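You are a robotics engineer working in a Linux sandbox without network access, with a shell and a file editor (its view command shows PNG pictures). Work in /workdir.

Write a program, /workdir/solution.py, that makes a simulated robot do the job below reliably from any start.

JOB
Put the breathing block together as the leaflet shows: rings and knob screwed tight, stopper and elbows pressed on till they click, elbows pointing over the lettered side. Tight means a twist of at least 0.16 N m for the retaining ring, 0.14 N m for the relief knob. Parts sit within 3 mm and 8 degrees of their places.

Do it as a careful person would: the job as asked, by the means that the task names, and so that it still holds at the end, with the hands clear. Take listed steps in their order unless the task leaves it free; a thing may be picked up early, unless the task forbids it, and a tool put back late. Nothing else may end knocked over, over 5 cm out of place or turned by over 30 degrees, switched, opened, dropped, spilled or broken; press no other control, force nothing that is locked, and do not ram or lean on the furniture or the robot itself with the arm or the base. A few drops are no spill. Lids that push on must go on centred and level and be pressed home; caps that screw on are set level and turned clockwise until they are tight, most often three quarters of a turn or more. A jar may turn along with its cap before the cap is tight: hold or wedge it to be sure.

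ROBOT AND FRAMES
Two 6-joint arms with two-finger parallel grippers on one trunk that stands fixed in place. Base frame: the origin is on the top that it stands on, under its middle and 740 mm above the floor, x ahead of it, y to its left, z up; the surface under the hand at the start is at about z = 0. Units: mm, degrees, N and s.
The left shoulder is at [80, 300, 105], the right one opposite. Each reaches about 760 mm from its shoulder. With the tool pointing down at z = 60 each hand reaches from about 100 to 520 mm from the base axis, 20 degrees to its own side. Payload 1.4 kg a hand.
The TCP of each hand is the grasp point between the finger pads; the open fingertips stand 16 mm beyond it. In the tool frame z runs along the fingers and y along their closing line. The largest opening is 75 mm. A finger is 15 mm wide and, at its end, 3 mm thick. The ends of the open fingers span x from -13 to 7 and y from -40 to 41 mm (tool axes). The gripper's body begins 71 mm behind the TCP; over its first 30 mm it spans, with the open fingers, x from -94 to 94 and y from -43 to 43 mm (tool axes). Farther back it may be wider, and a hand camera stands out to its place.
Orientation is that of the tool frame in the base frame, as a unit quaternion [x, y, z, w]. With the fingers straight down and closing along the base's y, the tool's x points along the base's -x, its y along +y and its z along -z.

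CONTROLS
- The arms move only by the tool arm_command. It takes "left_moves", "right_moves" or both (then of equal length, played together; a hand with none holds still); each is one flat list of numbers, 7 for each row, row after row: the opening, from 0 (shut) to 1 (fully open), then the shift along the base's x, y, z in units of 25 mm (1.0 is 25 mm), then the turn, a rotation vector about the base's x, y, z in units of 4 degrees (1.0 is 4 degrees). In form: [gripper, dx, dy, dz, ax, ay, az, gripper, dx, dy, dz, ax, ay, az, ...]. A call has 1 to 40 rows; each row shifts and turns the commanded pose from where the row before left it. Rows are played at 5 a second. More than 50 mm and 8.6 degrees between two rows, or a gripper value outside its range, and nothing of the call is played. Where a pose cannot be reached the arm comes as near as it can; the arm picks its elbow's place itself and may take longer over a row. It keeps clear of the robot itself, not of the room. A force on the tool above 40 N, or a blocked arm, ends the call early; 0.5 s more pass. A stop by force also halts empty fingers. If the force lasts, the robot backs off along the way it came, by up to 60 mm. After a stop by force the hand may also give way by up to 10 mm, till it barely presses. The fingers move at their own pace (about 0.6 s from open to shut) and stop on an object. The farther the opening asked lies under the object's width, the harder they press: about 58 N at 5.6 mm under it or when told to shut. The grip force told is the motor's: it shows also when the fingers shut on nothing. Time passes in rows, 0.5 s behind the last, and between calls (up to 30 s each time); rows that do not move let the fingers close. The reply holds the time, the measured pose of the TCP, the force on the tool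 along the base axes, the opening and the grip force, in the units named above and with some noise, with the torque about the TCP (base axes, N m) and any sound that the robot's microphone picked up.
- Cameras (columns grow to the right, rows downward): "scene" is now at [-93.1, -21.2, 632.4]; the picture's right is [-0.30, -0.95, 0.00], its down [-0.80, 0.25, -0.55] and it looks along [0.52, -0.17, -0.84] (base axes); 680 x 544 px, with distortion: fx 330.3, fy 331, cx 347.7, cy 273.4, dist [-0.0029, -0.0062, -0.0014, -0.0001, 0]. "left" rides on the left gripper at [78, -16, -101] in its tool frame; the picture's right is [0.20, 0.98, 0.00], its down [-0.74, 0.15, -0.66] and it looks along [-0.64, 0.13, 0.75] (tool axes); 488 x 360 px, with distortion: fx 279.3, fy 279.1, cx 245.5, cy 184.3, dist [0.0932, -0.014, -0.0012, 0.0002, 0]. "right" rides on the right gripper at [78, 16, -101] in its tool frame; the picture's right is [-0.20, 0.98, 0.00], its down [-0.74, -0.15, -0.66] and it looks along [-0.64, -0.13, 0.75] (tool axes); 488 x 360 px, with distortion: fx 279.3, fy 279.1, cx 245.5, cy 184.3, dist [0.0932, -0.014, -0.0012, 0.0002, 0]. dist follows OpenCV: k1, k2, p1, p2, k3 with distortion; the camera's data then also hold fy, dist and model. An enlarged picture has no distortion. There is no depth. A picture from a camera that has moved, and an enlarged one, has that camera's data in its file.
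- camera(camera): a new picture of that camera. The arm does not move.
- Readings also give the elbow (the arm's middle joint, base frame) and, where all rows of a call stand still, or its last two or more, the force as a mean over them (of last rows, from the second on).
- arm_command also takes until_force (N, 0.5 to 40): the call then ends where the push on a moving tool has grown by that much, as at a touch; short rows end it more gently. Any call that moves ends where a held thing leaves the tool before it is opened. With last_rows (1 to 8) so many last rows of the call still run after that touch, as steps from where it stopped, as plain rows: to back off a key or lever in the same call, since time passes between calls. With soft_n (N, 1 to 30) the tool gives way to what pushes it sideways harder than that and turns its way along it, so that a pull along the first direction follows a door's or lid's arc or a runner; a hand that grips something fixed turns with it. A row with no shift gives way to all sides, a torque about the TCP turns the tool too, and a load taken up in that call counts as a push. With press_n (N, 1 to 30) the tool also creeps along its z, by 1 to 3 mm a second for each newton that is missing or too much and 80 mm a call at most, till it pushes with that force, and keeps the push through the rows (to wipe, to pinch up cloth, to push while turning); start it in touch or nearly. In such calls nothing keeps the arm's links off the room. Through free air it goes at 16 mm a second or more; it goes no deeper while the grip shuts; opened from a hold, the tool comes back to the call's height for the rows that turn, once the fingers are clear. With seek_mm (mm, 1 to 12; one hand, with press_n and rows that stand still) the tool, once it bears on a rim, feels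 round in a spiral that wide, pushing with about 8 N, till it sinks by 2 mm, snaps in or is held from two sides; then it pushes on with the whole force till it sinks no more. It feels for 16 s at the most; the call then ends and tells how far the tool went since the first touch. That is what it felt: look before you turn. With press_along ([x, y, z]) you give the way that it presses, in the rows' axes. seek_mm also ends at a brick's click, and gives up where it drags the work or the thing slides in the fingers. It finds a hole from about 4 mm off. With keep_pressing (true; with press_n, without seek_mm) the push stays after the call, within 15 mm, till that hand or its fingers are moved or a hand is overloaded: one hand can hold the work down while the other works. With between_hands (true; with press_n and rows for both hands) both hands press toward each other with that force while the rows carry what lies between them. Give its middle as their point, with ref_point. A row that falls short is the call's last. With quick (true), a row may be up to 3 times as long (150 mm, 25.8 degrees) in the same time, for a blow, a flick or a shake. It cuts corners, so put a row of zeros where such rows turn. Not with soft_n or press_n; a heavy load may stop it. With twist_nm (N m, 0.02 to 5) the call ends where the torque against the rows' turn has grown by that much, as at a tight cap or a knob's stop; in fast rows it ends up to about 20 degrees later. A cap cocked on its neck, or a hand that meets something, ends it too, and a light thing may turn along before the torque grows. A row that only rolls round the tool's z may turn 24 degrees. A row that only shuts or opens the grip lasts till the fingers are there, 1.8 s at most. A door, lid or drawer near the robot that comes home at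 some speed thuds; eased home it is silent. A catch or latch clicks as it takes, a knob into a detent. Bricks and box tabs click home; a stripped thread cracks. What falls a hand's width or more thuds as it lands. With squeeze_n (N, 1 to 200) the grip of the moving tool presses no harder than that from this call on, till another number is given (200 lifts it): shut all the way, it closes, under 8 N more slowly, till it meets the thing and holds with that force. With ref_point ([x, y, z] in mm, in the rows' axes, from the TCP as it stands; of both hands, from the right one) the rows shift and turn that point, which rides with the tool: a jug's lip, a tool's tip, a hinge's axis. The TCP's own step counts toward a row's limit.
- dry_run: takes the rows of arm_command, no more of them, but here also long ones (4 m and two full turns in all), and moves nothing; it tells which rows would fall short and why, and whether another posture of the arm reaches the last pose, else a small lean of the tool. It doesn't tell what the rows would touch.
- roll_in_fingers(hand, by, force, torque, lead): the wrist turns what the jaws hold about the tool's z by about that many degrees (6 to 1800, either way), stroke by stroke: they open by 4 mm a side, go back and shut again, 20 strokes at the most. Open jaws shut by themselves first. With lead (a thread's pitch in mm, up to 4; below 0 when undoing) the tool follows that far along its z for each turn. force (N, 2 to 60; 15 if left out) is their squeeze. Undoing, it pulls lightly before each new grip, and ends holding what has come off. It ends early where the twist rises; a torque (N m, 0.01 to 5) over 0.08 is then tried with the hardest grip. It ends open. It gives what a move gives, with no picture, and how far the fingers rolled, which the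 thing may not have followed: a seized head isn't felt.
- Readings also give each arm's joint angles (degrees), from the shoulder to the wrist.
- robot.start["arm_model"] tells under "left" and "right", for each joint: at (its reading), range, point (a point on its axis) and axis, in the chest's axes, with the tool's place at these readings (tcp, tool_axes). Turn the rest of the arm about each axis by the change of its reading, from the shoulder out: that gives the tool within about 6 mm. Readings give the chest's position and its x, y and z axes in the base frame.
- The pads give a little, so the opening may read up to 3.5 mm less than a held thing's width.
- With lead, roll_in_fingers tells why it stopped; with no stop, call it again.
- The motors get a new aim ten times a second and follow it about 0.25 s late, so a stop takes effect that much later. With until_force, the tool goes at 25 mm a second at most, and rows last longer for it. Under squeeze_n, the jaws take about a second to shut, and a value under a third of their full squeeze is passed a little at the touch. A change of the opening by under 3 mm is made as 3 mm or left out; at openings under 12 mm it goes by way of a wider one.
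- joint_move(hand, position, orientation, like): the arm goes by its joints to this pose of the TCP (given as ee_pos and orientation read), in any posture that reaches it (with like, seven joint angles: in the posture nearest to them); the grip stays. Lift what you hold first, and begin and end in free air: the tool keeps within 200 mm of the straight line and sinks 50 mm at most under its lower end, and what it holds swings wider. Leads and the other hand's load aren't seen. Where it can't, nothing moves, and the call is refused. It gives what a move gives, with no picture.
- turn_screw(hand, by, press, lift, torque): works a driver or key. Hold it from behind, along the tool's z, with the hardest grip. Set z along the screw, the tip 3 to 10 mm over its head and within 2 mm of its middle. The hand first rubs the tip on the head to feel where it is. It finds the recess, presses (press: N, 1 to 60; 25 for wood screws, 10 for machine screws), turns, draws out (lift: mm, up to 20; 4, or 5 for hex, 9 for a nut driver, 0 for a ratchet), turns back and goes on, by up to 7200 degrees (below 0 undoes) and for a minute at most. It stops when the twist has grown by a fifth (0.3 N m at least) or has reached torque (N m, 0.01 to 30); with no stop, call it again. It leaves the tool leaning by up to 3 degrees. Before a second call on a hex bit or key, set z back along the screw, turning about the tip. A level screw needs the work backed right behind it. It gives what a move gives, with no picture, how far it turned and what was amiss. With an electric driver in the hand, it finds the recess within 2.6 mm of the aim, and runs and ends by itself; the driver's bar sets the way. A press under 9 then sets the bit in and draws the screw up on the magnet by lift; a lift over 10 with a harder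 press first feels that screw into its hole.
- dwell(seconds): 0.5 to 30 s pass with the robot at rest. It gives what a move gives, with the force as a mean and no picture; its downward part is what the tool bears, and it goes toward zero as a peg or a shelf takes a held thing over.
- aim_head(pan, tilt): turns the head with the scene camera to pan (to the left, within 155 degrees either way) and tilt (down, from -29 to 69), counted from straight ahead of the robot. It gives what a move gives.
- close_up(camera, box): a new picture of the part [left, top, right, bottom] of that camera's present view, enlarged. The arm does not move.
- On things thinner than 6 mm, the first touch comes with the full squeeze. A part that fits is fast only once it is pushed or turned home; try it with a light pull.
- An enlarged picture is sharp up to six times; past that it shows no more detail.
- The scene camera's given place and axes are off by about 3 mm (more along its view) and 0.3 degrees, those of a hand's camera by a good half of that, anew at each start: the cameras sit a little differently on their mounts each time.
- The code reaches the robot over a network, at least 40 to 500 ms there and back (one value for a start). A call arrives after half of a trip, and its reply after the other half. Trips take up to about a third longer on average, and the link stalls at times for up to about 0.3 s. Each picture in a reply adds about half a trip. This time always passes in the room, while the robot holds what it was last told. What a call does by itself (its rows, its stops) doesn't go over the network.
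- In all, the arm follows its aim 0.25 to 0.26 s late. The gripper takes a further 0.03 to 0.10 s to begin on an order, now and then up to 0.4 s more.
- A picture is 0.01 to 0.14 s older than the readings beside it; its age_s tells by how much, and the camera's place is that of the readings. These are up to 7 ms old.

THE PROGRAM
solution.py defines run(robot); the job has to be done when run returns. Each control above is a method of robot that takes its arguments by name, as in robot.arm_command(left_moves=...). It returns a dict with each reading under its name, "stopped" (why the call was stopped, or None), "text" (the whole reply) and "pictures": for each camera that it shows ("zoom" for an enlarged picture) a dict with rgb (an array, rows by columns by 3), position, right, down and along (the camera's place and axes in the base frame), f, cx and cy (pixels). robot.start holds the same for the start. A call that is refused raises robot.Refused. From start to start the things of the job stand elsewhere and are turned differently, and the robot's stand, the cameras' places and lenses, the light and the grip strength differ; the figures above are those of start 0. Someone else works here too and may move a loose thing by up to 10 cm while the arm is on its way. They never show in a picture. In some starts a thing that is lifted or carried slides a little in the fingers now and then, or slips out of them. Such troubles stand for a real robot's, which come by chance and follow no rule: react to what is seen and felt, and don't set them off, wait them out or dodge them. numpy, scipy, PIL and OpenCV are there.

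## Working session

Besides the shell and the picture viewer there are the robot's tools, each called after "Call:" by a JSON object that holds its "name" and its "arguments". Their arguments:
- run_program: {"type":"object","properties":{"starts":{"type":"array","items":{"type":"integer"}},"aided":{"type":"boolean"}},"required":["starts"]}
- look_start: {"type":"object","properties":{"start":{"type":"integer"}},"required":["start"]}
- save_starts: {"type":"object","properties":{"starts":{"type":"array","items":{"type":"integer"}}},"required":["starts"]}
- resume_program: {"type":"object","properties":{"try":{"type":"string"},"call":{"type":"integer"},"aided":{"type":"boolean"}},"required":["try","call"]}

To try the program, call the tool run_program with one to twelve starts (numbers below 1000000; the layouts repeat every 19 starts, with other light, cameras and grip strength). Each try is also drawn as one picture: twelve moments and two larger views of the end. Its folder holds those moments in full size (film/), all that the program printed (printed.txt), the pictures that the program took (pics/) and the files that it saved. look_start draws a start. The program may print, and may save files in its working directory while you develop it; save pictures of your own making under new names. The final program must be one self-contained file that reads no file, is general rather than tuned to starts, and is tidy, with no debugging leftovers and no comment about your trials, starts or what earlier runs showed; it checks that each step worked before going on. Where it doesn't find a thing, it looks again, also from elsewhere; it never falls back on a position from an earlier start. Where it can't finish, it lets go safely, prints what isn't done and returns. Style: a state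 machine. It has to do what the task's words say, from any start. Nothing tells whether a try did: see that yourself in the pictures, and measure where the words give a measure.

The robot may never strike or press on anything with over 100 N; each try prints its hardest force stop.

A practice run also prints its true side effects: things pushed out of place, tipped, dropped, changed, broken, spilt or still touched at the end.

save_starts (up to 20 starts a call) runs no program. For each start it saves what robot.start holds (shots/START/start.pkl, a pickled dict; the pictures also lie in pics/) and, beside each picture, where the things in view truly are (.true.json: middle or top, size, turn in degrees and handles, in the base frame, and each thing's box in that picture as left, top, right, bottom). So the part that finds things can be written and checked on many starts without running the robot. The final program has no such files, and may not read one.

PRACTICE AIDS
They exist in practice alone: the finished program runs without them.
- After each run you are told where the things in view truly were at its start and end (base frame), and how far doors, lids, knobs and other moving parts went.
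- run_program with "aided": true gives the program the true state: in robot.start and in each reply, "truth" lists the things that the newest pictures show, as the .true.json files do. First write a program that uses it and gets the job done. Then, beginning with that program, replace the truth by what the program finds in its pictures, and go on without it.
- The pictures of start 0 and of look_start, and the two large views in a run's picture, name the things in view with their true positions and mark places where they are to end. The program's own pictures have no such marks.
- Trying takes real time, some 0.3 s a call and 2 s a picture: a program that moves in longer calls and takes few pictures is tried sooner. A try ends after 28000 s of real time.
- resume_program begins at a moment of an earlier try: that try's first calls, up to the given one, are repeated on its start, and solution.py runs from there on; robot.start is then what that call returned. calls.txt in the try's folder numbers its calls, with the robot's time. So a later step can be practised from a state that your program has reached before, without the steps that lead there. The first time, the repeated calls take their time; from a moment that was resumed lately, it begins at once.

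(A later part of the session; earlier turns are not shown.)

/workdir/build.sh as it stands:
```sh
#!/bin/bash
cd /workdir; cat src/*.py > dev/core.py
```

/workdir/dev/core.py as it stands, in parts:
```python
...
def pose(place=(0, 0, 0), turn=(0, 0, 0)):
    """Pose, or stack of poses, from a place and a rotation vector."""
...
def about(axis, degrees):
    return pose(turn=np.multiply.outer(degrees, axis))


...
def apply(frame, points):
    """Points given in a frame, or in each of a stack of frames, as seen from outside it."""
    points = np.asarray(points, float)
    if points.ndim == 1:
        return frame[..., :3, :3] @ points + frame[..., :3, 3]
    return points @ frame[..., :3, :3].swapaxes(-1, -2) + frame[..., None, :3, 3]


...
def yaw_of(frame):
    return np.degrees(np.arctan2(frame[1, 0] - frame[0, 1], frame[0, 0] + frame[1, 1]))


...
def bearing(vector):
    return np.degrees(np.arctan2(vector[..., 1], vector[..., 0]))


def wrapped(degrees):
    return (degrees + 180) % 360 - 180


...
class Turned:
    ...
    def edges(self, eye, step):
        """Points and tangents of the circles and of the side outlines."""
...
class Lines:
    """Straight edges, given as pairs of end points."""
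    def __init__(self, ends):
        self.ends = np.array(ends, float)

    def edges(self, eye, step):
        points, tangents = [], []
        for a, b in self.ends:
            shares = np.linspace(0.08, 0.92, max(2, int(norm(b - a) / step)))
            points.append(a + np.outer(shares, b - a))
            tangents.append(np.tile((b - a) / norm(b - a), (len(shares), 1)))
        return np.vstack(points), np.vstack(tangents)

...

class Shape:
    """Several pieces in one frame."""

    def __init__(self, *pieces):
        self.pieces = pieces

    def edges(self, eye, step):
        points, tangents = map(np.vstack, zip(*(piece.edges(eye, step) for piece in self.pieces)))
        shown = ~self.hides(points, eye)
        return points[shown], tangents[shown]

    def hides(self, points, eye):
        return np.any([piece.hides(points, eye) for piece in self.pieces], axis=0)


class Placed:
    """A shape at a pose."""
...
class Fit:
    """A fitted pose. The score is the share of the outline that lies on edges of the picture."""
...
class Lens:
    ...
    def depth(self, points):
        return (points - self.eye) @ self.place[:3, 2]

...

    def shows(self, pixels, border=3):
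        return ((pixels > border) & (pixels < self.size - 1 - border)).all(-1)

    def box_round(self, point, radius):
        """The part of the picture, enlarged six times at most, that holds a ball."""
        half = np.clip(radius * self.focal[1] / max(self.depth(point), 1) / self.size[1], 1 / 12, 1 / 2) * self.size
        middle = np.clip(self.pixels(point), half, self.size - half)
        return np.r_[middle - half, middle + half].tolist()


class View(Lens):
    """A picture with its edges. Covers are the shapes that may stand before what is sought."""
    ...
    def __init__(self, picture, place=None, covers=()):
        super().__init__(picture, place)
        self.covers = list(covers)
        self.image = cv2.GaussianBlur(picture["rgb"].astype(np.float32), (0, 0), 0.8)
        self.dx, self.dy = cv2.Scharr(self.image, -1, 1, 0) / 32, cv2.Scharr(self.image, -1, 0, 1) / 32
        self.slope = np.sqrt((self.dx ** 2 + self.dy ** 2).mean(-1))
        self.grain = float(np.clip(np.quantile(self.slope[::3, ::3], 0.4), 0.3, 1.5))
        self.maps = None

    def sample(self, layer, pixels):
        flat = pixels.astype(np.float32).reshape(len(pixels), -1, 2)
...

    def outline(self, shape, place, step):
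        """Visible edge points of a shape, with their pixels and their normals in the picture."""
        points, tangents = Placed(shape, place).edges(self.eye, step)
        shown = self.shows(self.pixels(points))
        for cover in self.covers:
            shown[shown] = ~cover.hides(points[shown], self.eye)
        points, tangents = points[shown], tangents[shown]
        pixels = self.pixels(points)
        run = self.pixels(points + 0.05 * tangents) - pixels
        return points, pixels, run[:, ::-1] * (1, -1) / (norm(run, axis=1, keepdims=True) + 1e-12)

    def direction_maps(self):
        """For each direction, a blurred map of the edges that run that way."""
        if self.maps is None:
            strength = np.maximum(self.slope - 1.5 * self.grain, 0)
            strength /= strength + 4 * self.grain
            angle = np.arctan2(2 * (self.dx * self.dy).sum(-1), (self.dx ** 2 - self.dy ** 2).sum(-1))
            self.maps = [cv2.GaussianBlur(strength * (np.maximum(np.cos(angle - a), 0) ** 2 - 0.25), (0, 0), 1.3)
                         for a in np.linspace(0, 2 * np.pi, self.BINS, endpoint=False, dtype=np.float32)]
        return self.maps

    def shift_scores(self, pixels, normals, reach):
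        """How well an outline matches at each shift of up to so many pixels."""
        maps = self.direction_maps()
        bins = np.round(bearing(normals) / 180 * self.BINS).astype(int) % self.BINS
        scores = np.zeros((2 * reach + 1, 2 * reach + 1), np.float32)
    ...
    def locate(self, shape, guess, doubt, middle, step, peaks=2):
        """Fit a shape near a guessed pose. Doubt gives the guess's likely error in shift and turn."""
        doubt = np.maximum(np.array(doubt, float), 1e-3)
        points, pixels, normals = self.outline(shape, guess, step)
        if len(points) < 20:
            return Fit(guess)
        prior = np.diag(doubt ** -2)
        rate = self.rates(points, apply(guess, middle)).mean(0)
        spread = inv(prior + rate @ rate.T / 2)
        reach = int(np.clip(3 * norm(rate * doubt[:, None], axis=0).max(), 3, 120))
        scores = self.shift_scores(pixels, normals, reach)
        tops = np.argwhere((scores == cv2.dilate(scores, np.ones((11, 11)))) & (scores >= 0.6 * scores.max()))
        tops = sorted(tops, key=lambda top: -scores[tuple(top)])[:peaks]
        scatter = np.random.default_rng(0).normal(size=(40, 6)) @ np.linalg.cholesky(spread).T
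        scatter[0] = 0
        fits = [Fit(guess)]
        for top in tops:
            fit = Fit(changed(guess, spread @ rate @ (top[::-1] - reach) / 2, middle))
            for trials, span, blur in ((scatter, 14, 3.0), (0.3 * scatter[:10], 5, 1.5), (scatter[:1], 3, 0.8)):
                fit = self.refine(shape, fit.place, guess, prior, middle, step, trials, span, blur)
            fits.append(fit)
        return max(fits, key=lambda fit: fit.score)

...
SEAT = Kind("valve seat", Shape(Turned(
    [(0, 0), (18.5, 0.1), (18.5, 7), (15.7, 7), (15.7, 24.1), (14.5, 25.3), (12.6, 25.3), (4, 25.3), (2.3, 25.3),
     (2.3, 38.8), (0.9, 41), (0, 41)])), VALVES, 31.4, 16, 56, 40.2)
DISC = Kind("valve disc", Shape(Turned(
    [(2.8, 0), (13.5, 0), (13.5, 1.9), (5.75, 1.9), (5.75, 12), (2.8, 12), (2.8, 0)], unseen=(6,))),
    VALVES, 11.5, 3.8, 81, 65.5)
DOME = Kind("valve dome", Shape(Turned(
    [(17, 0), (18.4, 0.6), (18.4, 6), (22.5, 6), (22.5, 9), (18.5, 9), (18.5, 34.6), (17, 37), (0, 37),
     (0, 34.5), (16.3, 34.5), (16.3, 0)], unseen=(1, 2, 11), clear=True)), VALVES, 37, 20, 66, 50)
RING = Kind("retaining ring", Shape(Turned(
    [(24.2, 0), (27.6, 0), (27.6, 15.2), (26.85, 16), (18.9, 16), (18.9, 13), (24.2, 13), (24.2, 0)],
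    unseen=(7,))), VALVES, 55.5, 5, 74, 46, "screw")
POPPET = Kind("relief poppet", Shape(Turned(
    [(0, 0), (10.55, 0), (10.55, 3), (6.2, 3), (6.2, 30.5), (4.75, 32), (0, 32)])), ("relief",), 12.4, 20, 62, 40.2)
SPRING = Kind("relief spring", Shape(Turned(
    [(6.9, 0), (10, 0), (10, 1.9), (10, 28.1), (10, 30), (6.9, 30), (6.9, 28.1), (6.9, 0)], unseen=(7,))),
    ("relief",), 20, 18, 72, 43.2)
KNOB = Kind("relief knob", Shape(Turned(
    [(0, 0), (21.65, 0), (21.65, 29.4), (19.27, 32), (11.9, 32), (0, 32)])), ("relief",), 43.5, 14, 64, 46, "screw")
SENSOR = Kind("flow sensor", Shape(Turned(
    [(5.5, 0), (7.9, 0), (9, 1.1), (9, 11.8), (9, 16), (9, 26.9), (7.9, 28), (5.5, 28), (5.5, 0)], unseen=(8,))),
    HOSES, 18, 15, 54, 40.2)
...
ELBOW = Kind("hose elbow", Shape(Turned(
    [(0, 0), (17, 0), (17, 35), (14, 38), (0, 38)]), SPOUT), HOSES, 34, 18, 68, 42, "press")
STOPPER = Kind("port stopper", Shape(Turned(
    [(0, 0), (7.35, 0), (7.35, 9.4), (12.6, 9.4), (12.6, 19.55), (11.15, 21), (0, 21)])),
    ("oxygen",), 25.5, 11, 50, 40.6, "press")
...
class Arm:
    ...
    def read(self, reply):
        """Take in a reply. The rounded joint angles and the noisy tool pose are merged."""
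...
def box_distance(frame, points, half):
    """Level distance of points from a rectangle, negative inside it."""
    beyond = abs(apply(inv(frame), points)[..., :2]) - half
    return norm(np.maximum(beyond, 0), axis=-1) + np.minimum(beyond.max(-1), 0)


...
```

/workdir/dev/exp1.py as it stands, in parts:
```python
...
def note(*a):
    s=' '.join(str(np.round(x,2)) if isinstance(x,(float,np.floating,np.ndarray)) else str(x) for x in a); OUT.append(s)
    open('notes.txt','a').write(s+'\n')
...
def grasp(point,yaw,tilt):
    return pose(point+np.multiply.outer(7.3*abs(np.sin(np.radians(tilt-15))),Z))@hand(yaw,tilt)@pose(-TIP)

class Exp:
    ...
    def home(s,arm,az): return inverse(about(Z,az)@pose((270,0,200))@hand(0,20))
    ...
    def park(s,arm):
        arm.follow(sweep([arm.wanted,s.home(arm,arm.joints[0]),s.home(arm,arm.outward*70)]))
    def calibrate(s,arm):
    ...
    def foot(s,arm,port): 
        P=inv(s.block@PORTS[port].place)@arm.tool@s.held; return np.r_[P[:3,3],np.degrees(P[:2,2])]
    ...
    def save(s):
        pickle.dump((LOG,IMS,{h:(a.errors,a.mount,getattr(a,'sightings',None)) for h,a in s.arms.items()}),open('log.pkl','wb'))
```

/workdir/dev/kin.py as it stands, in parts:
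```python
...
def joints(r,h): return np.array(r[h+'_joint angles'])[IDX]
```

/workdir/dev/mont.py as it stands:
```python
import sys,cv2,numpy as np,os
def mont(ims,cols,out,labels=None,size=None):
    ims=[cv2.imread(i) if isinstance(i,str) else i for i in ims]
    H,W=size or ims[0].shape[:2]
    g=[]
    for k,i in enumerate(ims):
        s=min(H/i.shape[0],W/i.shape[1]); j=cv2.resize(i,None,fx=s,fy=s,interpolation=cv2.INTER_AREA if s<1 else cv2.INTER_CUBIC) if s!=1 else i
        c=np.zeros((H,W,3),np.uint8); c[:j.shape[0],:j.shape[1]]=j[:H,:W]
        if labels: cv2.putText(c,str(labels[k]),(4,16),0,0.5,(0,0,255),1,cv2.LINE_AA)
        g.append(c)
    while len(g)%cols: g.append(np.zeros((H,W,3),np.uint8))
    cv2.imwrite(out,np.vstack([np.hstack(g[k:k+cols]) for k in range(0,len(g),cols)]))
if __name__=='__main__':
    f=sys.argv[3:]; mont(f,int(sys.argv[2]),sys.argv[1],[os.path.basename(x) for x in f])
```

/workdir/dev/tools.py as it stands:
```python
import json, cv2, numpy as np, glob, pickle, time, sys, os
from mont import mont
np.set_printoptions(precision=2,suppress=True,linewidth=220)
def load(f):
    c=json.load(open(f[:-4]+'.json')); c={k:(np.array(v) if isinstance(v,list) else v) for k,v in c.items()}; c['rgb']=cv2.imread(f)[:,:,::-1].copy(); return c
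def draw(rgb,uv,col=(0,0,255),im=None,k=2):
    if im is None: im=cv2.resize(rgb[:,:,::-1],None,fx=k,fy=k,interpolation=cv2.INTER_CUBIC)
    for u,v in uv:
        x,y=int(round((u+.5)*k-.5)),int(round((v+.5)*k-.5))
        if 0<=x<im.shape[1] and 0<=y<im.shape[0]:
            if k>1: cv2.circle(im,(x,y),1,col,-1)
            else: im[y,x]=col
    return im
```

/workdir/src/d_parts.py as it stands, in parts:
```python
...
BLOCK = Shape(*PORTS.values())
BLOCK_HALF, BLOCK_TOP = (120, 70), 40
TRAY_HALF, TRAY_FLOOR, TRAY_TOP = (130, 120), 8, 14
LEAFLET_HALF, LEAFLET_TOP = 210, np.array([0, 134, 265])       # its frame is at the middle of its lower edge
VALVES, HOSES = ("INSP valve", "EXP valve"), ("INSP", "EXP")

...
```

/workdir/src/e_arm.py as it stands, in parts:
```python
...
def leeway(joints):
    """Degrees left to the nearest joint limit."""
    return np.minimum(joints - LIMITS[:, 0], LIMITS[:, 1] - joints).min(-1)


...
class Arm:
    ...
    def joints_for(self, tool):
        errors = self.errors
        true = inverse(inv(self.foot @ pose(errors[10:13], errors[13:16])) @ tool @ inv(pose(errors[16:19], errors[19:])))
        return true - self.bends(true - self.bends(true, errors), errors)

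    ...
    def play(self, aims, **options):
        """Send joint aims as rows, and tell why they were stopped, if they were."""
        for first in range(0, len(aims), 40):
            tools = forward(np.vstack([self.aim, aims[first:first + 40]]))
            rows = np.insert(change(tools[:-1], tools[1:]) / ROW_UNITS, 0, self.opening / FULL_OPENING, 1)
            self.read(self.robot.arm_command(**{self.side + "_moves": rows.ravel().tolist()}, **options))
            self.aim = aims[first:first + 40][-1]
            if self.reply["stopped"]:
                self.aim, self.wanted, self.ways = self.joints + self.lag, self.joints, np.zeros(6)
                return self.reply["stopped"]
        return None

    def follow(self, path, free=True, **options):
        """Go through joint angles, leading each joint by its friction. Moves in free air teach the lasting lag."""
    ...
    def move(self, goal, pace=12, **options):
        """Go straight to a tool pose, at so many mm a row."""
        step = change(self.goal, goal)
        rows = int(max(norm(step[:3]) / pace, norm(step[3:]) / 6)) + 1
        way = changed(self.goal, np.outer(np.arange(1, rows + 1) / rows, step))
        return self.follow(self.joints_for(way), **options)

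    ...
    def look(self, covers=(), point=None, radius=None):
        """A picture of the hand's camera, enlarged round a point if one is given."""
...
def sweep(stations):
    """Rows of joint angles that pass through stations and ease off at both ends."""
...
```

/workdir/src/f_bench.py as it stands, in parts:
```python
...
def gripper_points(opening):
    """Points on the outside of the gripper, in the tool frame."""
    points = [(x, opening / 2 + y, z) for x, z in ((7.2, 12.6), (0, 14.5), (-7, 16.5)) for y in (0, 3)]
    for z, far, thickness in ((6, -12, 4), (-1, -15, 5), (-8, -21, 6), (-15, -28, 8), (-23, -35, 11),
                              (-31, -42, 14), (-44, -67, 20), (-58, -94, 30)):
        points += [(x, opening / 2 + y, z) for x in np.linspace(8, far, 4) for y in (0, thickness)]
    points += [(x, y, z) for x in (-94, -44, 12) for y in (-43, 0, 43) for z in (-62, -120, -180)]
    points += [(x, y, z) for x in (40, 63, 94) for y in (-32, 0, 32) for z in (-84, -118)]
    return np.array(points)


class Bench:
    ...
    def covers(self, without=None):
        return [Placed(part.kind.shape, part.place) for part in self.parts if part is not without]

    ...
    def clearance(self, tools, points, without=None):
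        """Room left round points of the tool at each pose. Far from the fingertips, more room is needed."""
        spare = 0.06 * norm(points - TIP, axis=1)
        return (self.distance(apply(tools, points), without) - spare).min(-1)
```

View /workdir/tmp/m.png

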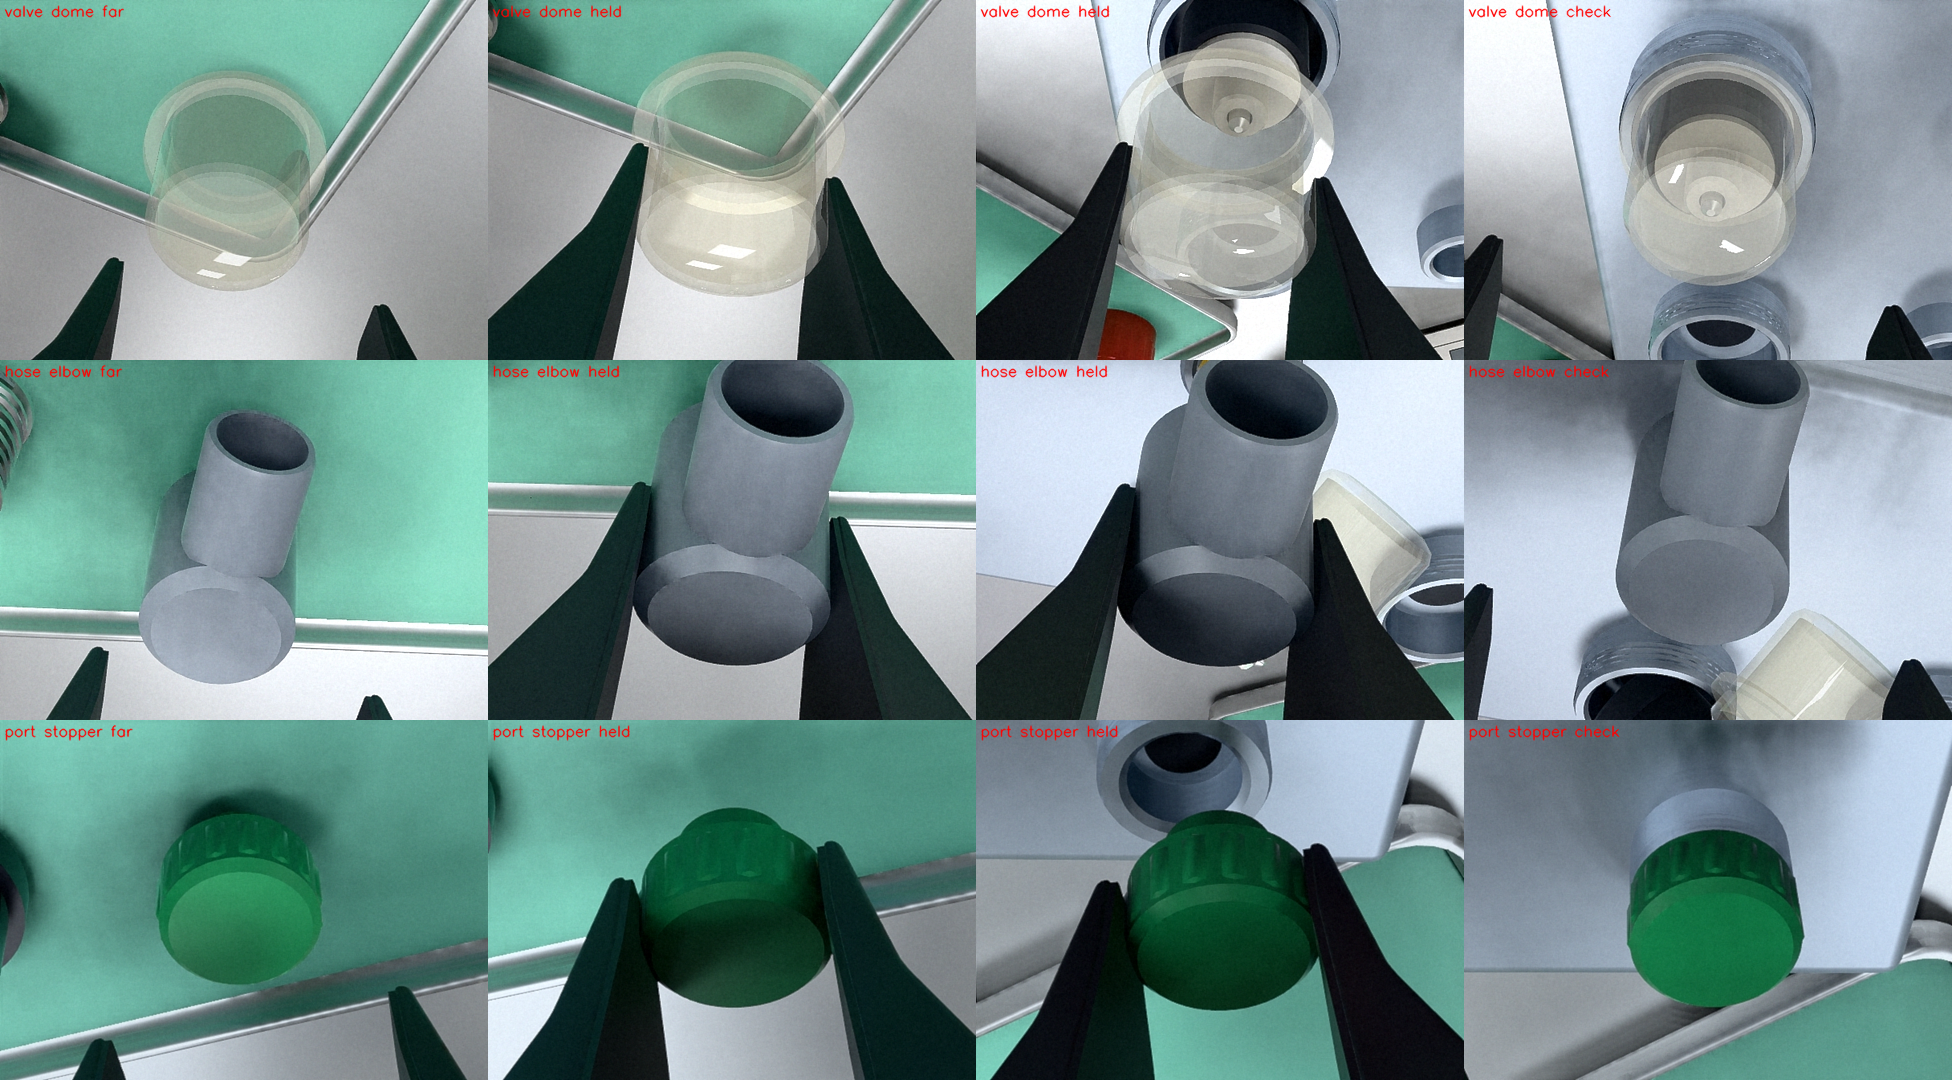

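```bash
cd /workdir && grep -n -A42 "valve dome" runs/015_start12/notes.txt | cut -c1-150 | head -60; cat > tmp/show.py <<'E'
import sys; sys.path.insert(0,'dev')
from core import *
from tools import *
L=pickle.load(open('runs/015_start12/log.pkl','rb'))[1]
ims=[];lab=[]
i0=[i for i,x in enumerate(L) if x[4]=='valve dome check'][0]
for i,(pic,place,cov,fit,label) in enumerate(L[i0:i0+26]):
    if 'block' in label or 'check' in label: ims.append(pic['rgb'][:,:,::-1]); lab.append('%d '%(i+i0)+label)
mont(ims[:12],4,'tmp/m.png',lab,size=(270,366))
E
python3 tmp/show.py
```

```text
29:valve dome left yaw 0 clear 32.24 q [-0.36 35.63 76.33 53.95 -1.09 -3.78] t 84.3
30-  far 0.23 [ 3.38 -2.28  1.17  0.27 -0.33 -0.  ]
31-  near 0.24 [ 0.03 -0.05 -0.49  0.24 -0.13 -0.  ]
32-  width 36.2 14.9 [ 1.46  0.41 -0.59 -0.13 -0.15  0.31]
33-  held 0.24 [-2.2   1.01  2.82 -0.65 -1.27 -0.  ]
34-  over EXP valve clear 1.82 [-60.13  28.05  76.53  62.01   0.73  -2.06]
35-  held 0.27 [ 0.96  0.13 -2.58 -0.53 -0.94 -0.  ]
36-   seen [ 1.  -1.3 69.2  0.  -0.3] F [ 0.5 -0.5  1.4] M 0.03 
37-   to 62.0 [-0.   0.  61.5  0.2 -0.3] F [0.6 0.1 0.2] M 0.05 
38-   to 51.0 [-0.5  1.1 51.2  0.3 -0.3] F [-0.1 -0.1  0.6] M -0.03 
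39-  check 0.33 [ 1.44 -0.39 -0.89 -1.24 -1.04  0.  ]
40-retaining ring left yaw -40 clear 8.41 q [-12.69  16.34 107.84  43.33   6.05  23.05] t 116.2
41-  far 0.62 [ 1.86 -1.45  1.77  0.21 -0.22  0.  ]
42-  near 0.6 [ 0.22 -0.27 -0.51  0.06 -0.06  0.  ]
43-  width 55.4 15.9 [ 0.12 -0.36 -1.6  -0.13  0.18 -0.59]
44-  held 0.14 [-0.4   1.13  1.24 -0.27 -1.03  0.  ]
45-  over EXP valve clear 5.59 [-60.62  31.01  76.39  68.35 -13.65 -76.88]
46-  held 0.05 [-1.   -4.29  1.89  0.32 -1.84 -0.  ]
47-   seen [-4.2  1.5 83.3  2.2 -1. ] F [-0.8  0.9 13.5] M 0.05 
48-   to 71.5 [-2.6  1.7 80.3  2.1 -1.1] F [ 0.   2.2 24.1] M 0.06 
49-   turn 40 [-5.8  7.6 82.2  2.4 -2.5] F [-0.5  0.3 21.4] M 0.08 
50-   turn 80 [-3.8 11.  82.5  1.9 -2.9] F [-3.3  0.9 20.5] M 0.08 
51-   turn 120 [ 1.4 12.8 82.9  0.5 -3.4] F [-4.8 -0.7 17.2] M 0.07 
52-   turn 160 [ 7.2 11.1 83.  -0.5 -2.7] F [-4.5 -0.7 15.2] M 0.07 
53-   regrip [-9.6 -4.9 83.9  3.1  0.9] F [ 1.9  0.6 11.5] M -0.01 
54-   turn 200 [-10.6   1.2  83.6   2.1  -0.4] F [ 2.5 -3.4 13.7] M 0.06 
55-   turn 240 [-7.2  5.3 83.7  1.1 -0.8] F [ 1.8 -3.6 12.9] M 0.04 
56-   turn 280 [-1.6  5.5 83.9 -0.2 -0.8] F [-0.9  0.1  7.7] M 0.06 
57-   turn 320 [ 4.7  3.8 84.2 -1.3 -0.2] F [-1.7  0.1  6.1] M 0.04 
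58-   regrip [ 1.2  1.7 84.5 -1.1 -0.5] F [-1.8  2.1  1.1] M -0.01 
59-   turn 360 [-1.7  6.5 84.9 -0.  -2. ] F [ 1.6 -4.7  7.1] M 0.06 
60-   turn 400 [ 1.4  7.4 84.5 -1.2 -1.8] F [-3.9  2.2  2. ] M 0.01 
61-   turn 440 [ 6.9  8.5 84.4 -1.9 -2. ] F [-4.1  0.5  5.2] M 0.07 
62-   turn 480 [12.7  5.6 84.5 -2.9 -1.4] F [-4.   2.8  5.4] M 0.0 
63-   regrip [ 0.2 -1.3 84.9 -0.6 -0.1] F [-0.9 -2.1  3.1] M 0.02 
64-   turn 520 [-1.   2.7 84.9 -0.2 -0.9] F [-1.6  2.   0.4] M 0.02 
65-   turn 560 [ 1.5  5.9 84.3 -0.6 -1.3] F [-2.6  3.5  4.8] M 0.05 
66-   turn 600 [ 6.5  7.3 84.1 -1.6 -1.6] F [-3.7  1.4  6.9] M 0.06 
67-   turn 640 [12.1  5.6 84.5 -2.6 -0.9] F [-0.1 -2.1  9.6] M 0.05 
68-   regrip [-0.1 -0.8 84.7 -0.3 -0. ] F [ 2.6 -3.8  6.4] M 0.03 
69-   turn 680 [-1.7  3.7 84.7 -0.  -1.1] F [-1.  -1.9  3.4] M 0.05 
70-   turn 720 [-0.2  7.2 84.3 -0.4 -1.5] F [-4.   2.1  3.4] M 0.05 
71-   turn 760 [ 5.1  8.8 84.3 -1.4 -2. ] F [-2.  -4.3 11.7] M 0.02 
```

View /workdir/tmp/m.png

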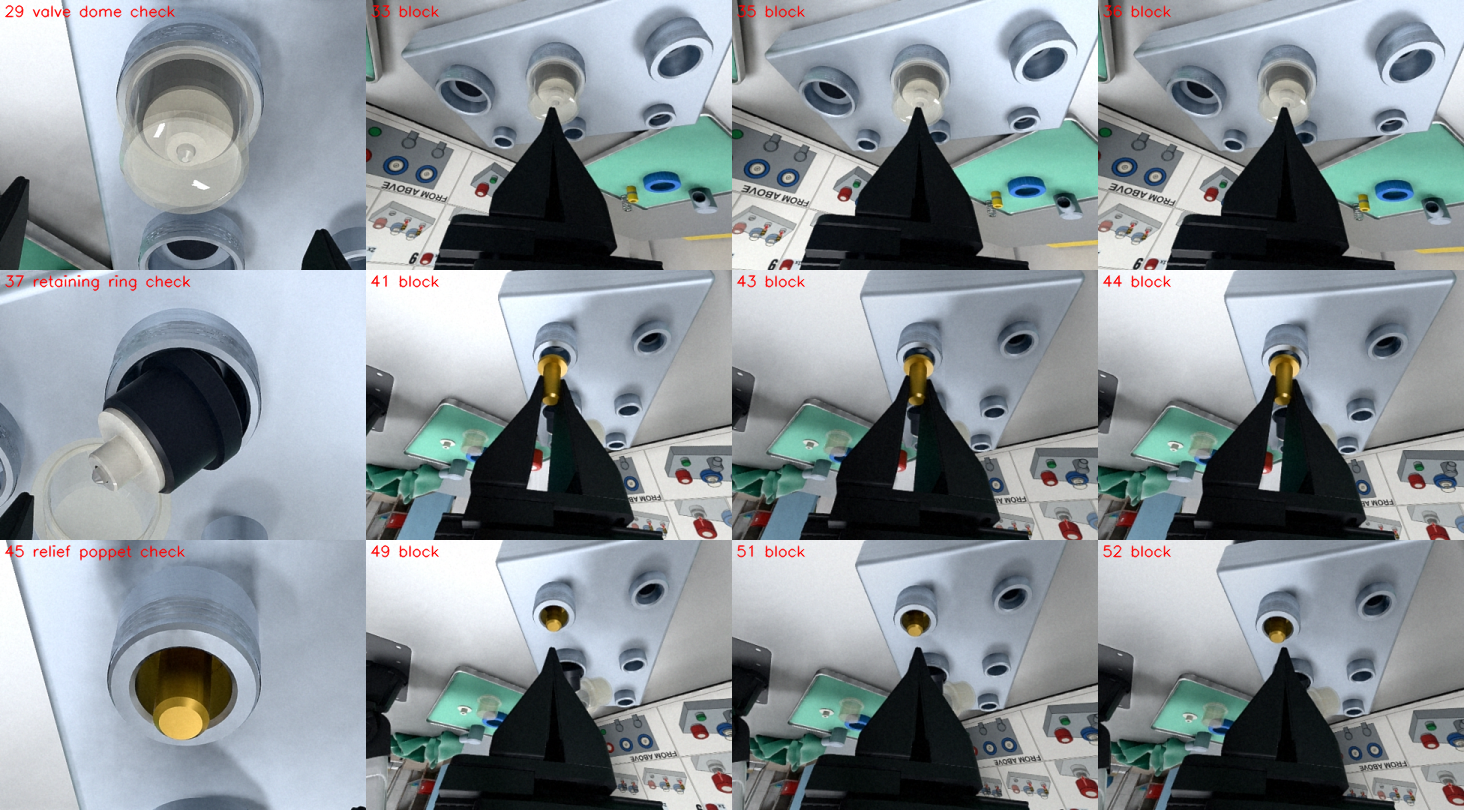

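```bash
cd /workdir && python3 - <<'E'
import re
p='src/c_vision.py'; s=open(p).read()
s=s.replace('''    def shows(self, pixels, border=3):''','''    def on_level(self, pixel, height):
        """The point at a given height that a pixel shows."""
        aim = np.array(pixel, float)
        for _ in range(4):
            ray = self.place[:3, :3] @ np.r_[(aim - self.centre) / self.focal, 1]
            aim += pixel - self.pixels(self.eye + ray)
        return self.eye + ray * (height - self.eye[2]) / min(ray[2], -1e-3)

    def shows(self, pixels, border=3):''')
s=s.replace('''        self.maps = None

    def sample''','''        self.hsv = cv2.cvtColor(self.image / 255, cv2.COLOR_RGB2HSV)
        self.maps = None

    def tinted(self, tint):
        """Mask of the pixels at or beside a colour, given as middles and half widths of its HSV ranges."""
        off = self.hsv - np.float32(tint[::2])
        off[..., 0] = wrapped(off[..., 0])
        return cv2.dilate((abs(off) <= tint[1::2]).all(-1).astype(np.uint8), np.ones((5, 5)))

    def sample''')
s=s.replace('''            self.maps = [cv2.GaussianBlur(strength * (np.maximum(np.cos(angle - a), 0) ** 2 - 0.25), (0, 0), 1.3)
                         for a in np.linspace(0, 2 * np.pi, self.BINS, endpoint=False, dtype=np.float32)]
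        return self.maps

    def shift_scores(self, pixels, normals, reach):
        """How well an outline matches at each shift of up to so many pixels."""
        maps = self.direction_maps()
''','''            self.maps = np.array([
                cv2.GaussianBlur(strength * (np.maximum(np.cos(angle - a), 0) ** 2 - 0.25), (0, 0), 1.3)
                for a in np.linspace(0, 2 * np.pi, self.BINS, endpoint=False, dtype=np.float32)])
        return self.maps

    def search(self, lines, spots, yaws, tint=None):
        """Likely poses of a large shape of straight edges among spots and yaws, the best first."""
        maps = self.direction_maps() * (1 if tint is None else self.tinted(tint))
        maps = np.array([cv2.GaussianBlur(layer, (0, 0), 1.5) for layer in maps])
        scores = []
        for yaw in yaws:
            points, tangents = Placed(lines, about(Z, yaw)).edges(self.eye, lines.length / 60)
            pixels = self.pixels(spots[:, None] + points)
            run = self.pixels(spots[:, None] + points + tangents) - pixels
            bins = np.round((bearing(run) + 90) / 180 * self.BINS).astype(int) % self.BINS
            x, y = np.moveaxis(np.clip(np.round(pixels).astype(int), 0, self.size - 1), -1, 0)
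            scores.append((maps[bins, y, x] * self.shows(pixels)).mean(1))
        turns, scores = np.argmax(scores, 0), np.max(scores, 0)
        while scores.max() > 0:
            best = scores.argmax()
            yield pose(spots[best], Z * yaws[turns[best]])
            scores[norm(spots - spots[best], axis=1) < 20] = 0

    def scan(self, shape, stances, middle, tint, step, reach=60):
        """Likely poses of a small shape anywhere in the picture, the best first. Stances are poses over the origin."""
        mask = self.tinted(tint)
        maps, found = self.direction_maps() * mask, []
        for cell in np.mgrid[reach:self.size[0] + reach:2 * reach, reach:self.size[1] + reach:2 * reach].reshape(2, -1).T:
            x, y = cell = np.minimum(cell, self.size - reach)
            if not mask[y - reach:y + reach, x - reach:x + reach].any():
                continue
            for stance in stances:
                centre = apply(stance, middle)
                spot = self.on_level(cell, centre[2])
                if self.depth(spot) > 2 * self.focal[0]:
                    break
                _, pixels, normals = self.outline(shape, pose(spot - centre) @ stance, step, covered=False)
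                scores = self.shift_scores(maps, pixels, normals, reach)
                shift = np.array(cv2.minMaxLoc(scores)[3]) - reach
                found.append(Fit(pose(self.on_level(cell + shift, centre[2]) - centre) @ stance, scores.max()))
        return sorted(found, key=lambda fit: -fit.score)

    def shift_scores(self, maps, pixels, normals, reach):
        """How well an outline matches at each shift of up to so many pixels."""
''')
s=s.replace("scores = self.shift_scores(pixels, normals, reach)","scores = self.shift_scores(self.direction_maps(), pixels, normals, reach)")
s=s.replace("def outline(self, shape, place, step):","def outline(self, shape, place, step, covered=True):").replace("for cover in self.covers:\n            shown","for cover in self.covers if covered else ():\n            shown")
open(p,'w').write(s)
p='src/b_shapes.py'; s=open(p).read()
s=s.replace('''        self.ends = np.array(ends, float)
''','''        self.ends = np.array(ends, float)
        self.length = norm(self.ends[:, 1] - self.ends[:, 0], axis=1).sum()
''')
s=s.replace('''class Shape:''','''def rectangle(half, height):
    corners = [(x * half[0], y * half[1], height) for x, y in ((1, 1), (-1, 1), (-1, -1), (1, -1), (1, 1))]
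    return Lines(list(zip(corners, corners[1:])))


class Shape:''')
open(p,'w').write(s)
p='src/d_parts.py'; s=open(p).read()
s=s.replace('''VALVES, HOSES =''','''LEAFLET = Lines([[X * x + LEAFLET_TOP * v / 297 for x in (-210, 210)] for v in (0, 96, 183, 270, 297)]
                + [[X * x + LEAFLET_TOP * v / 297 for v in (0, 297)] for x in (-210, -200, -120, 40, 200, 210)]
                + [[X * x + LEAFLET_TOP * v / 297 for v in (96, 270)] for x in (-40, 120)])
BLOCK_RIM, TRAY_MAT = rectangle(BLOCK_HALF, BLOCK_TOP), rectangle((125, 115), 10)
MINT = (152, 22, 0.45, 0.25, 0.7, 0.35)
VALVES, HOSES =''')
open(p,'w').write(s)
E
./build.sh; cat > tmp/sv1.py <<'E'
import sys; sys.path.insert(0,'dev')
from core import *
from tools import *
from itertools import islice
T=pickle.load(open('tmp/truth.pkl','rb'))
spots=np.mgrid[80:760:12,-760:761:12,0:1].reshape(3,-1).T.astype(float)
ims=[];R={}
for s in (0,1,3,4,7,9,10,13,15,16):
    pic=load(f'runs/008_start{s}/pics/008_scene.png'); v=View(pic); t0=time.time(); im=None
    trays=[]
    for g in islice(v.search(TRAY_MAT,spots,np.arange(0,180,4),MINT),200):
        if all(norm(g[:2,3]-t.place[:2,3])>230 for t in trays):
            trays.append(v.locate(TRAY_MAT,g,(6,6,0,0,0,2),Z*10,8))
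            if len(trays)==2: break
    t1=time.time()
    free=spots[np.all([box_distance(t.place,spots,TRAY_HALF)>60 for t in trays],0)&(norm(spots-X*100,axis=1)<600)]
    fits=[v.locate(Shape(BLOCK_RIM,BLOCK),g@about(Z,a),(6,6,1,0,0,2),Z*40,5,1) for g in islice(v.search(BLOCK_RIM,free,np.arange(0,180,4)),6) for a in (0,180)]
    b=max(fits,key=lambda f:f.score); t2=time.time()
    near=spots[norm(spots-b.place[:3,3],axis=1)<400]
    ls=[v.locate(LEAFLET,g,(8,8,1,.5,.5,2),LEAFLET_TOP/2,12,1) for g in islice(v.search(LEAFLET,near,np.arange(-140,-39,4)),6)]
    l=max(ls,key=lambda f:f.score)
    tb=[t for t in T[s] if t['name']=='breathing block'][0]
    print(s,'trays',[(round(t.score,2),round(yaw_of(t.place))) for t in trays],'block',np.array([f.score for f in fits][:6]),b.place[:2,3]-tb['centre'][:2],round(wrapped(yaw_of(b.place)-tb['yaw']),1),'leaf',np.array([f.score for f in ls]),np.diff([t0,t1,t2,time.time()]).round())
    for sh,P in [(TRAY_MAT,t.place) for t in trays]+[(BLOCK_RIM,b.place),(LEAFLET,l.place)]: im=draw(pic['rgb'],v.outline(sh,P,5)[1],im=im,k=1)
    ims.append(im[50:460]); R[s]=([t.place for t in trays],b.place,l.place)
mont(ims[:9],3,'tmp/m.png'); pickle.dump(R,open('tmp/furn.pkl','wb'))
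E
python3 tmp/sv1.py
```

```text
0 trays [(0.67, 104), (0.47, 91)] block [0.19 0.47 0.21 0.19 0.12 0.1 ] [6.48 3.53] -0.0 leaf [0.46 0.35 0.46 0.29 0.21 0.25] [3. 2. 1.]
1 trays [(0.54, 106), (0.54, 90)] block [0.46 0.22 0.46 0.22 0.1  0.13] [ 0.93 -0.48] 0.1 leaf [0.44 0.44 0.32 0.25 0.43 0.43] [3. 1. 1.]
3 trays [(0.82, 124), (0.61, 123)] block [0.21 0.5  0.19 0.22 0.24 0.5 ] [ 0.13 -4.67] 0.0 leaf [0.49 0.49 0.33 0.3  0.38 0.21] [3. 2. 1.]
4 trays [(0.63, 88), (0.62, 88)] block [0.22 0.2  0.22 0.43 0.18 0.2 ] [0.9 2.6] 0.1 leaf [0.48 0.34 0.47 0.35 0.48 0.27] [3. 1. 1.]
7 trays [(0.73, 82), (0.34, 172)] block [0.51 0.21 0.13 0.12 0.17 0.17] [2.98 1.91] -0.3 leaf [0.46 0.35 0.46 0.31 0.37 0.27] [3. 1. 1.]
9 trays [(0.65, 92), (0.6, 94)] block [0.2  0.45 0.18 0.18 0.2  0.19] [-3.12  1.66] 0.2 leaf [0.36 0.29 0.3  0.36 0.17 0.27] [3. 1. 1.]
10 trays [(0.68, 68), (0.46, 84)] block [0.22 0.21 0.24 0.47 0.18 0.18] [1.81 3.53] 0.2 leaf [0.48 0.48 0.48 0.36 0.3  0.45] [3. 1. 1.]
13 trays [(0.61, 72), (0.63, 77)] block [0.45 0.22 0.22 0.23 0.09 0.09] [3.98 4.47] 0.1 leaf [0.4  0.33 0.41 0.38 0.22 0.38] [3. 1. 1.]
15 trays [(0.62, 75), (0.31, 71)] block [0.5  0.22 0.13 0.13 0.13 0.14] [4.36 4.32] 0.1 leaf [0.45 0.34 0.45 0.26 0.39 0.26] [3. 2. 1.]
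16 trays [(0.61, 70), (0.42, 77)] block [0.24 0.48 0.24 0.48 0.13 0.13] [4.05 3.72] -0.3 leaf [0.47 0.47 0.33 0.36 0.47 0.19] [3. 1. 1.]
```

View /workdir/tmp/m.png

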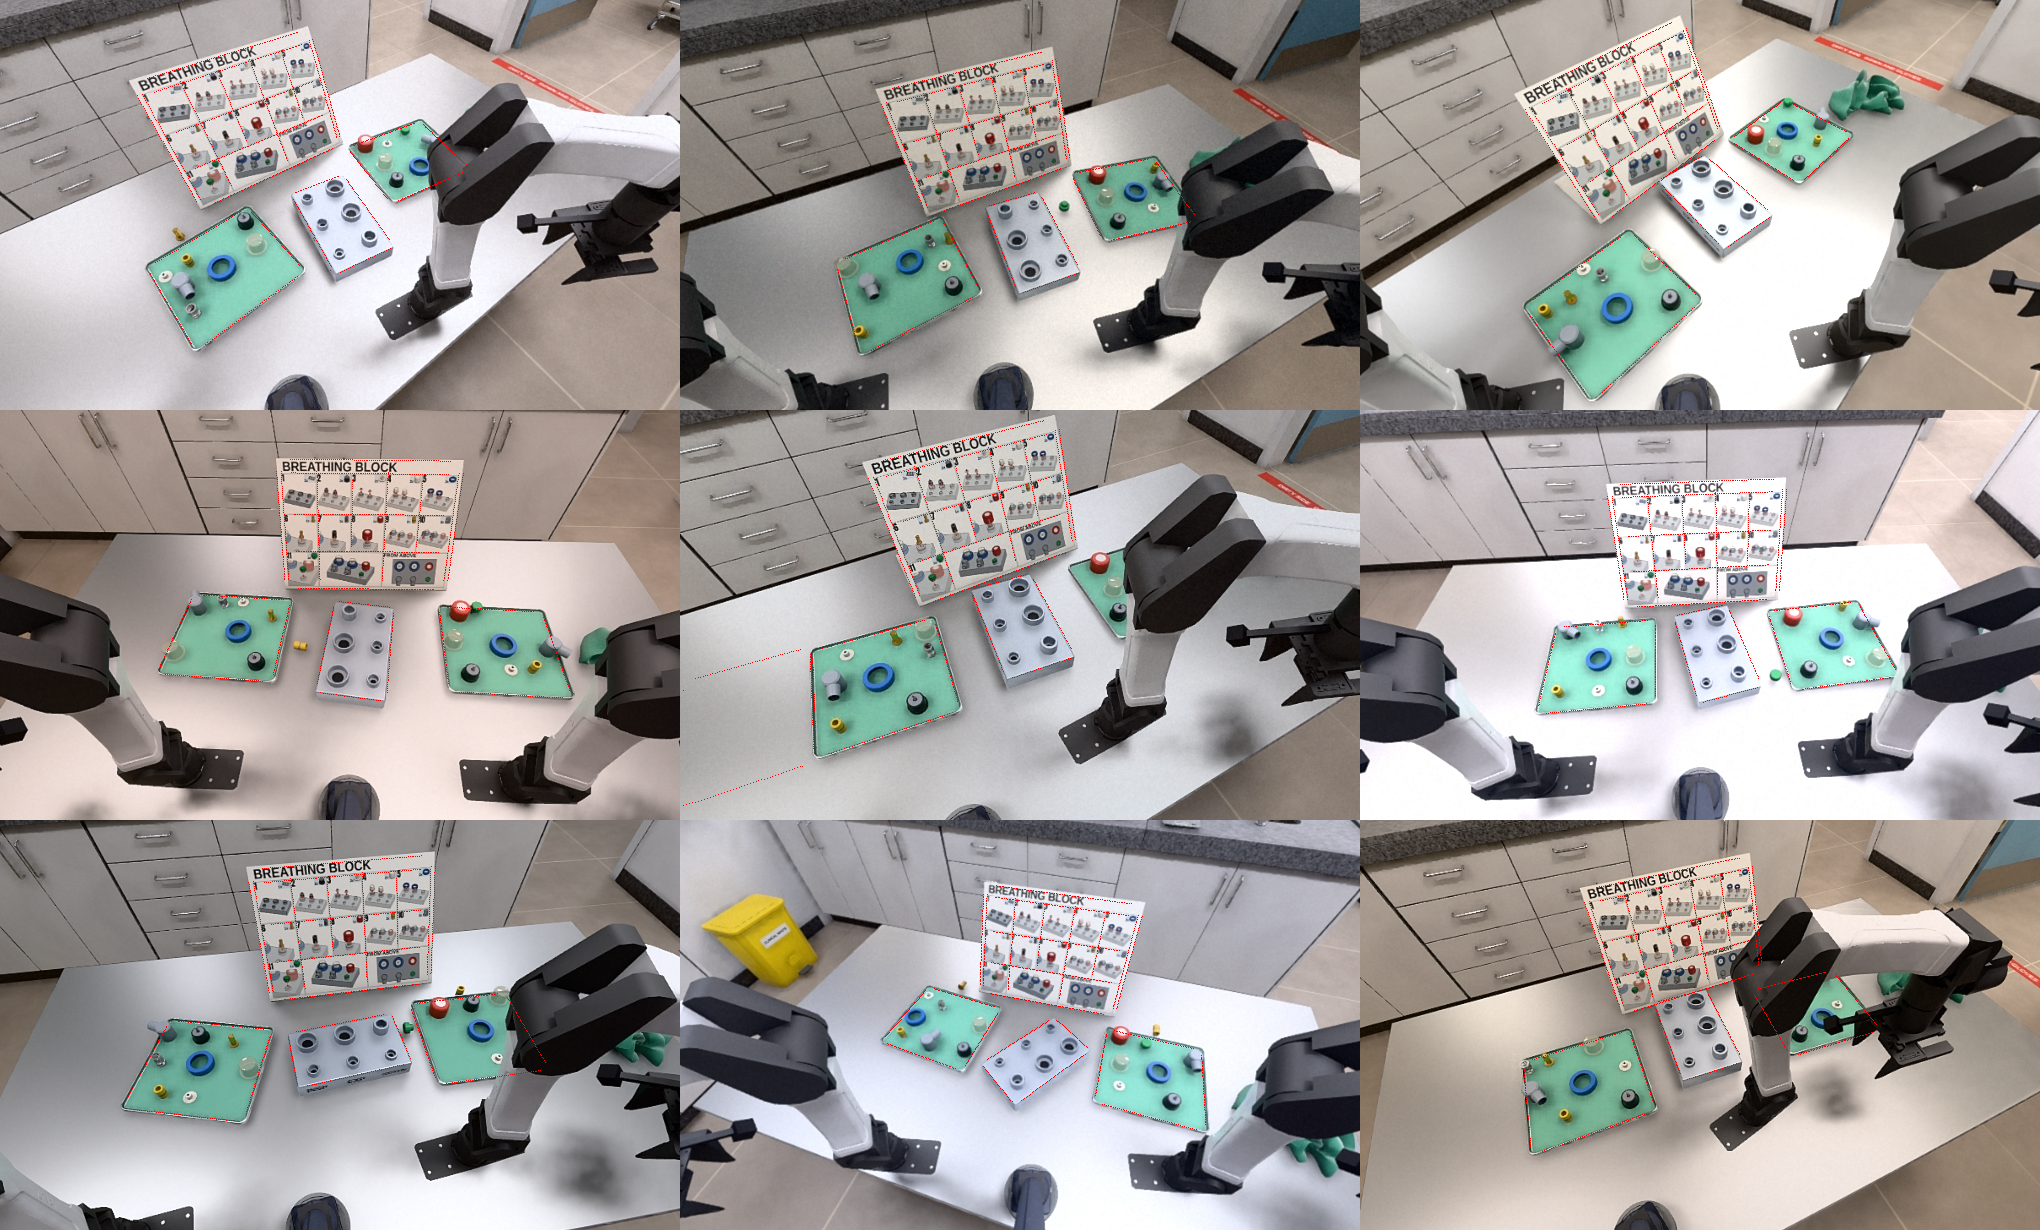

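```bash
cd /workdir && python3 - <<'E'
p='src/e_arm.py'; s=open(p).read()
s=s.replace("self.aim, self.wanted, self.ways = self.joints + self.lag, self.joints, np.zeros(6)\n                return","self.aim, self.wanted, self.ways, self.lag = self.joints, self.joints, np.zeros(6), np.zeros(6)\n                return")
open(p,'w').write(s)
p='src/f_bench.py'; s=open(p).read()
s=s.replace('''    points += [(x, y, z) for x in (-94, -44, 12) for y in (-43, 0, 43) for z in (-62, -120, -180)]
    points += [(x, y, z) for x in (40, 63, 94) for y in (-32, 0, 32) for z in (-84, -118)]
    return np.array(points)''','''    points += [(x, y, z) for x in (-94, -44, 12) for y in (14, 43) for z in (-62, -120, -180)]
    points += [(x, y, z) for x in (40, 63, 94) for y in (10, 32) for z in (-84, -118)]
    return np.r_[points, np.multiply(points, (1, -1, 1))]''')
open(p,'w').write(s)
E
./build.sh; cat > solution.py <<'E'
import sys; sys.path.insert(0,'/workdir/dev')
from exp1 import *
from itertools import islice
import os
def run(robot):
    e=Exp(robot,robot.start['truth']); b=e.bench; D=[]
    try:
      for A in e.arms.values():
        A.follow(sweep([A.wanted,e.home(A,A.joints[0]),e.home(A,A.outward*140),np.array([A.outward*140,30,50,70,0,0.])]))
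      robot.aim_head(pan=float(bearing(b.block[:3,3]+X*90)),tilt=55)
      v=View(robot.camera(camera='scene')['pictures']['scene'])
      spots=np.mgrid[80:760:12,-760:761:12,0:1].reshape(3,-1).T.astype(float)
      for g in islice(v.search(TRAY_MAT,spots,np.arange(0,180,4),MINT),300):
        if all(norm(g[:2,3]-t[:2,3])>330 for t in b.trays):
            b.trays.append(v.locate(TRAY_MAT,g,(6,6,0,0,0,2),Z*10,8).place)
            if len(b.trays)==2: break
      near=spots[norm(spots-b.block[:3,3],axis=1)<400]
      b.leaflet=max([v.locate(LEAFLET,g,(8,8,1,.5,.5,2),LEAFLET_TOP/2,12,1) for g in islice(v.search(LEAFLET,near,np.arange(-140,-39,4)),6)],key=lambda f:f.score).place
      for t in b.trays+[b.block]: robot.close_up(camera='scene',box=v.box_round(t[:3,3]+Z*15,180))
      if os.getcwd().endswith(('start15','start13')):
        for pan in (-125,125): robot.aim_head(pan=pan,tilt=35); robot.camera(camera='scene')
      if not os.getcwd().endswith(('start2','start13')): return
      if os.getcwd().endswith('start13'):
        for t in robot.start['truth']:
            if t['tilt']>20: note(t)
        return
      for side,kinds in (('left',(SEAT,DISC,DOME,RING,POPPET,SPRING,SENSOR,ELBOW)),('right',(KNOB,STOPPER,DOME))):
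        A=e.arms[side]; e.calibrate(A)
        for kind in kinds:
            if not any(p.kind is kind for p in b.parts): note('no',kind.name); continue
            part=max((p for p in b.parts if p.kind is kind),key=lambda p:A.outward*p.place[1,3])
            az=bearing(part.middle-A.foot[:3,3])
            yaw,tilt=np.random.default_rng(0).uniform((-120,-30),(120,40),(600,2)).T
            T=grasp(part.middle+Z*(kind.height/2+12),az+yaw,tilt); q=A.joints_for(T); ok=(leeway(q)>3)&(b.clearance(T,gripper_points(75))>5); q=q[ok]; T=T[ok]
            eye=(T@A.mount)[:,:3,3]; ch=[0]
            for k in range(7): ch.append(np.argmax(norm(eye[:,None]-eye[ch],axis=2).min(1)))
            ch.sort(key=lambda i:q[i,5])
            up=lambda q:q-np.array([0,16,0,0,0,0])
            for i in ch:
                A.follow(sweep([A.wanted,up(A.wanted),up(q[i]),q[i]-np.array([0,2,0,0,0,0])])); A.move(T[i],5)
                v=A.look(b.covers(part),part.middle,kind.size+12+10*(kind is ELBOW)); D.append((kind.name,side,part.place,v.picture,v.place,v.covers))
            A.follow(sweep([A.wanted,up(A.wanted),e.home(A,A.joints[0])]))
        e.park(A)
    finally:
        e.save(); pickle.dump(D,open('views.pkl','wb'))
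E
python3 -c "
import pickle
T=pickle.load(open('tmp/truth.pkl','rb'))
for s in T: print(s,[t['name'] for t in T[s] if t['name'] in ('port stopper',)],end='; ')"
```

```text
0 []; 1 []; 2 ['port stopper']; 3 []; 4 []; 5 []; 6 ['port stopper']; 7 []; 8 []; 9 ['port stopper']; 10 []; 11 []; 12 ['port stopper']; 13 []; 14 []; 15 []; 16 []; 17 ['port stopper']; 18 ['port stopper']; 
```

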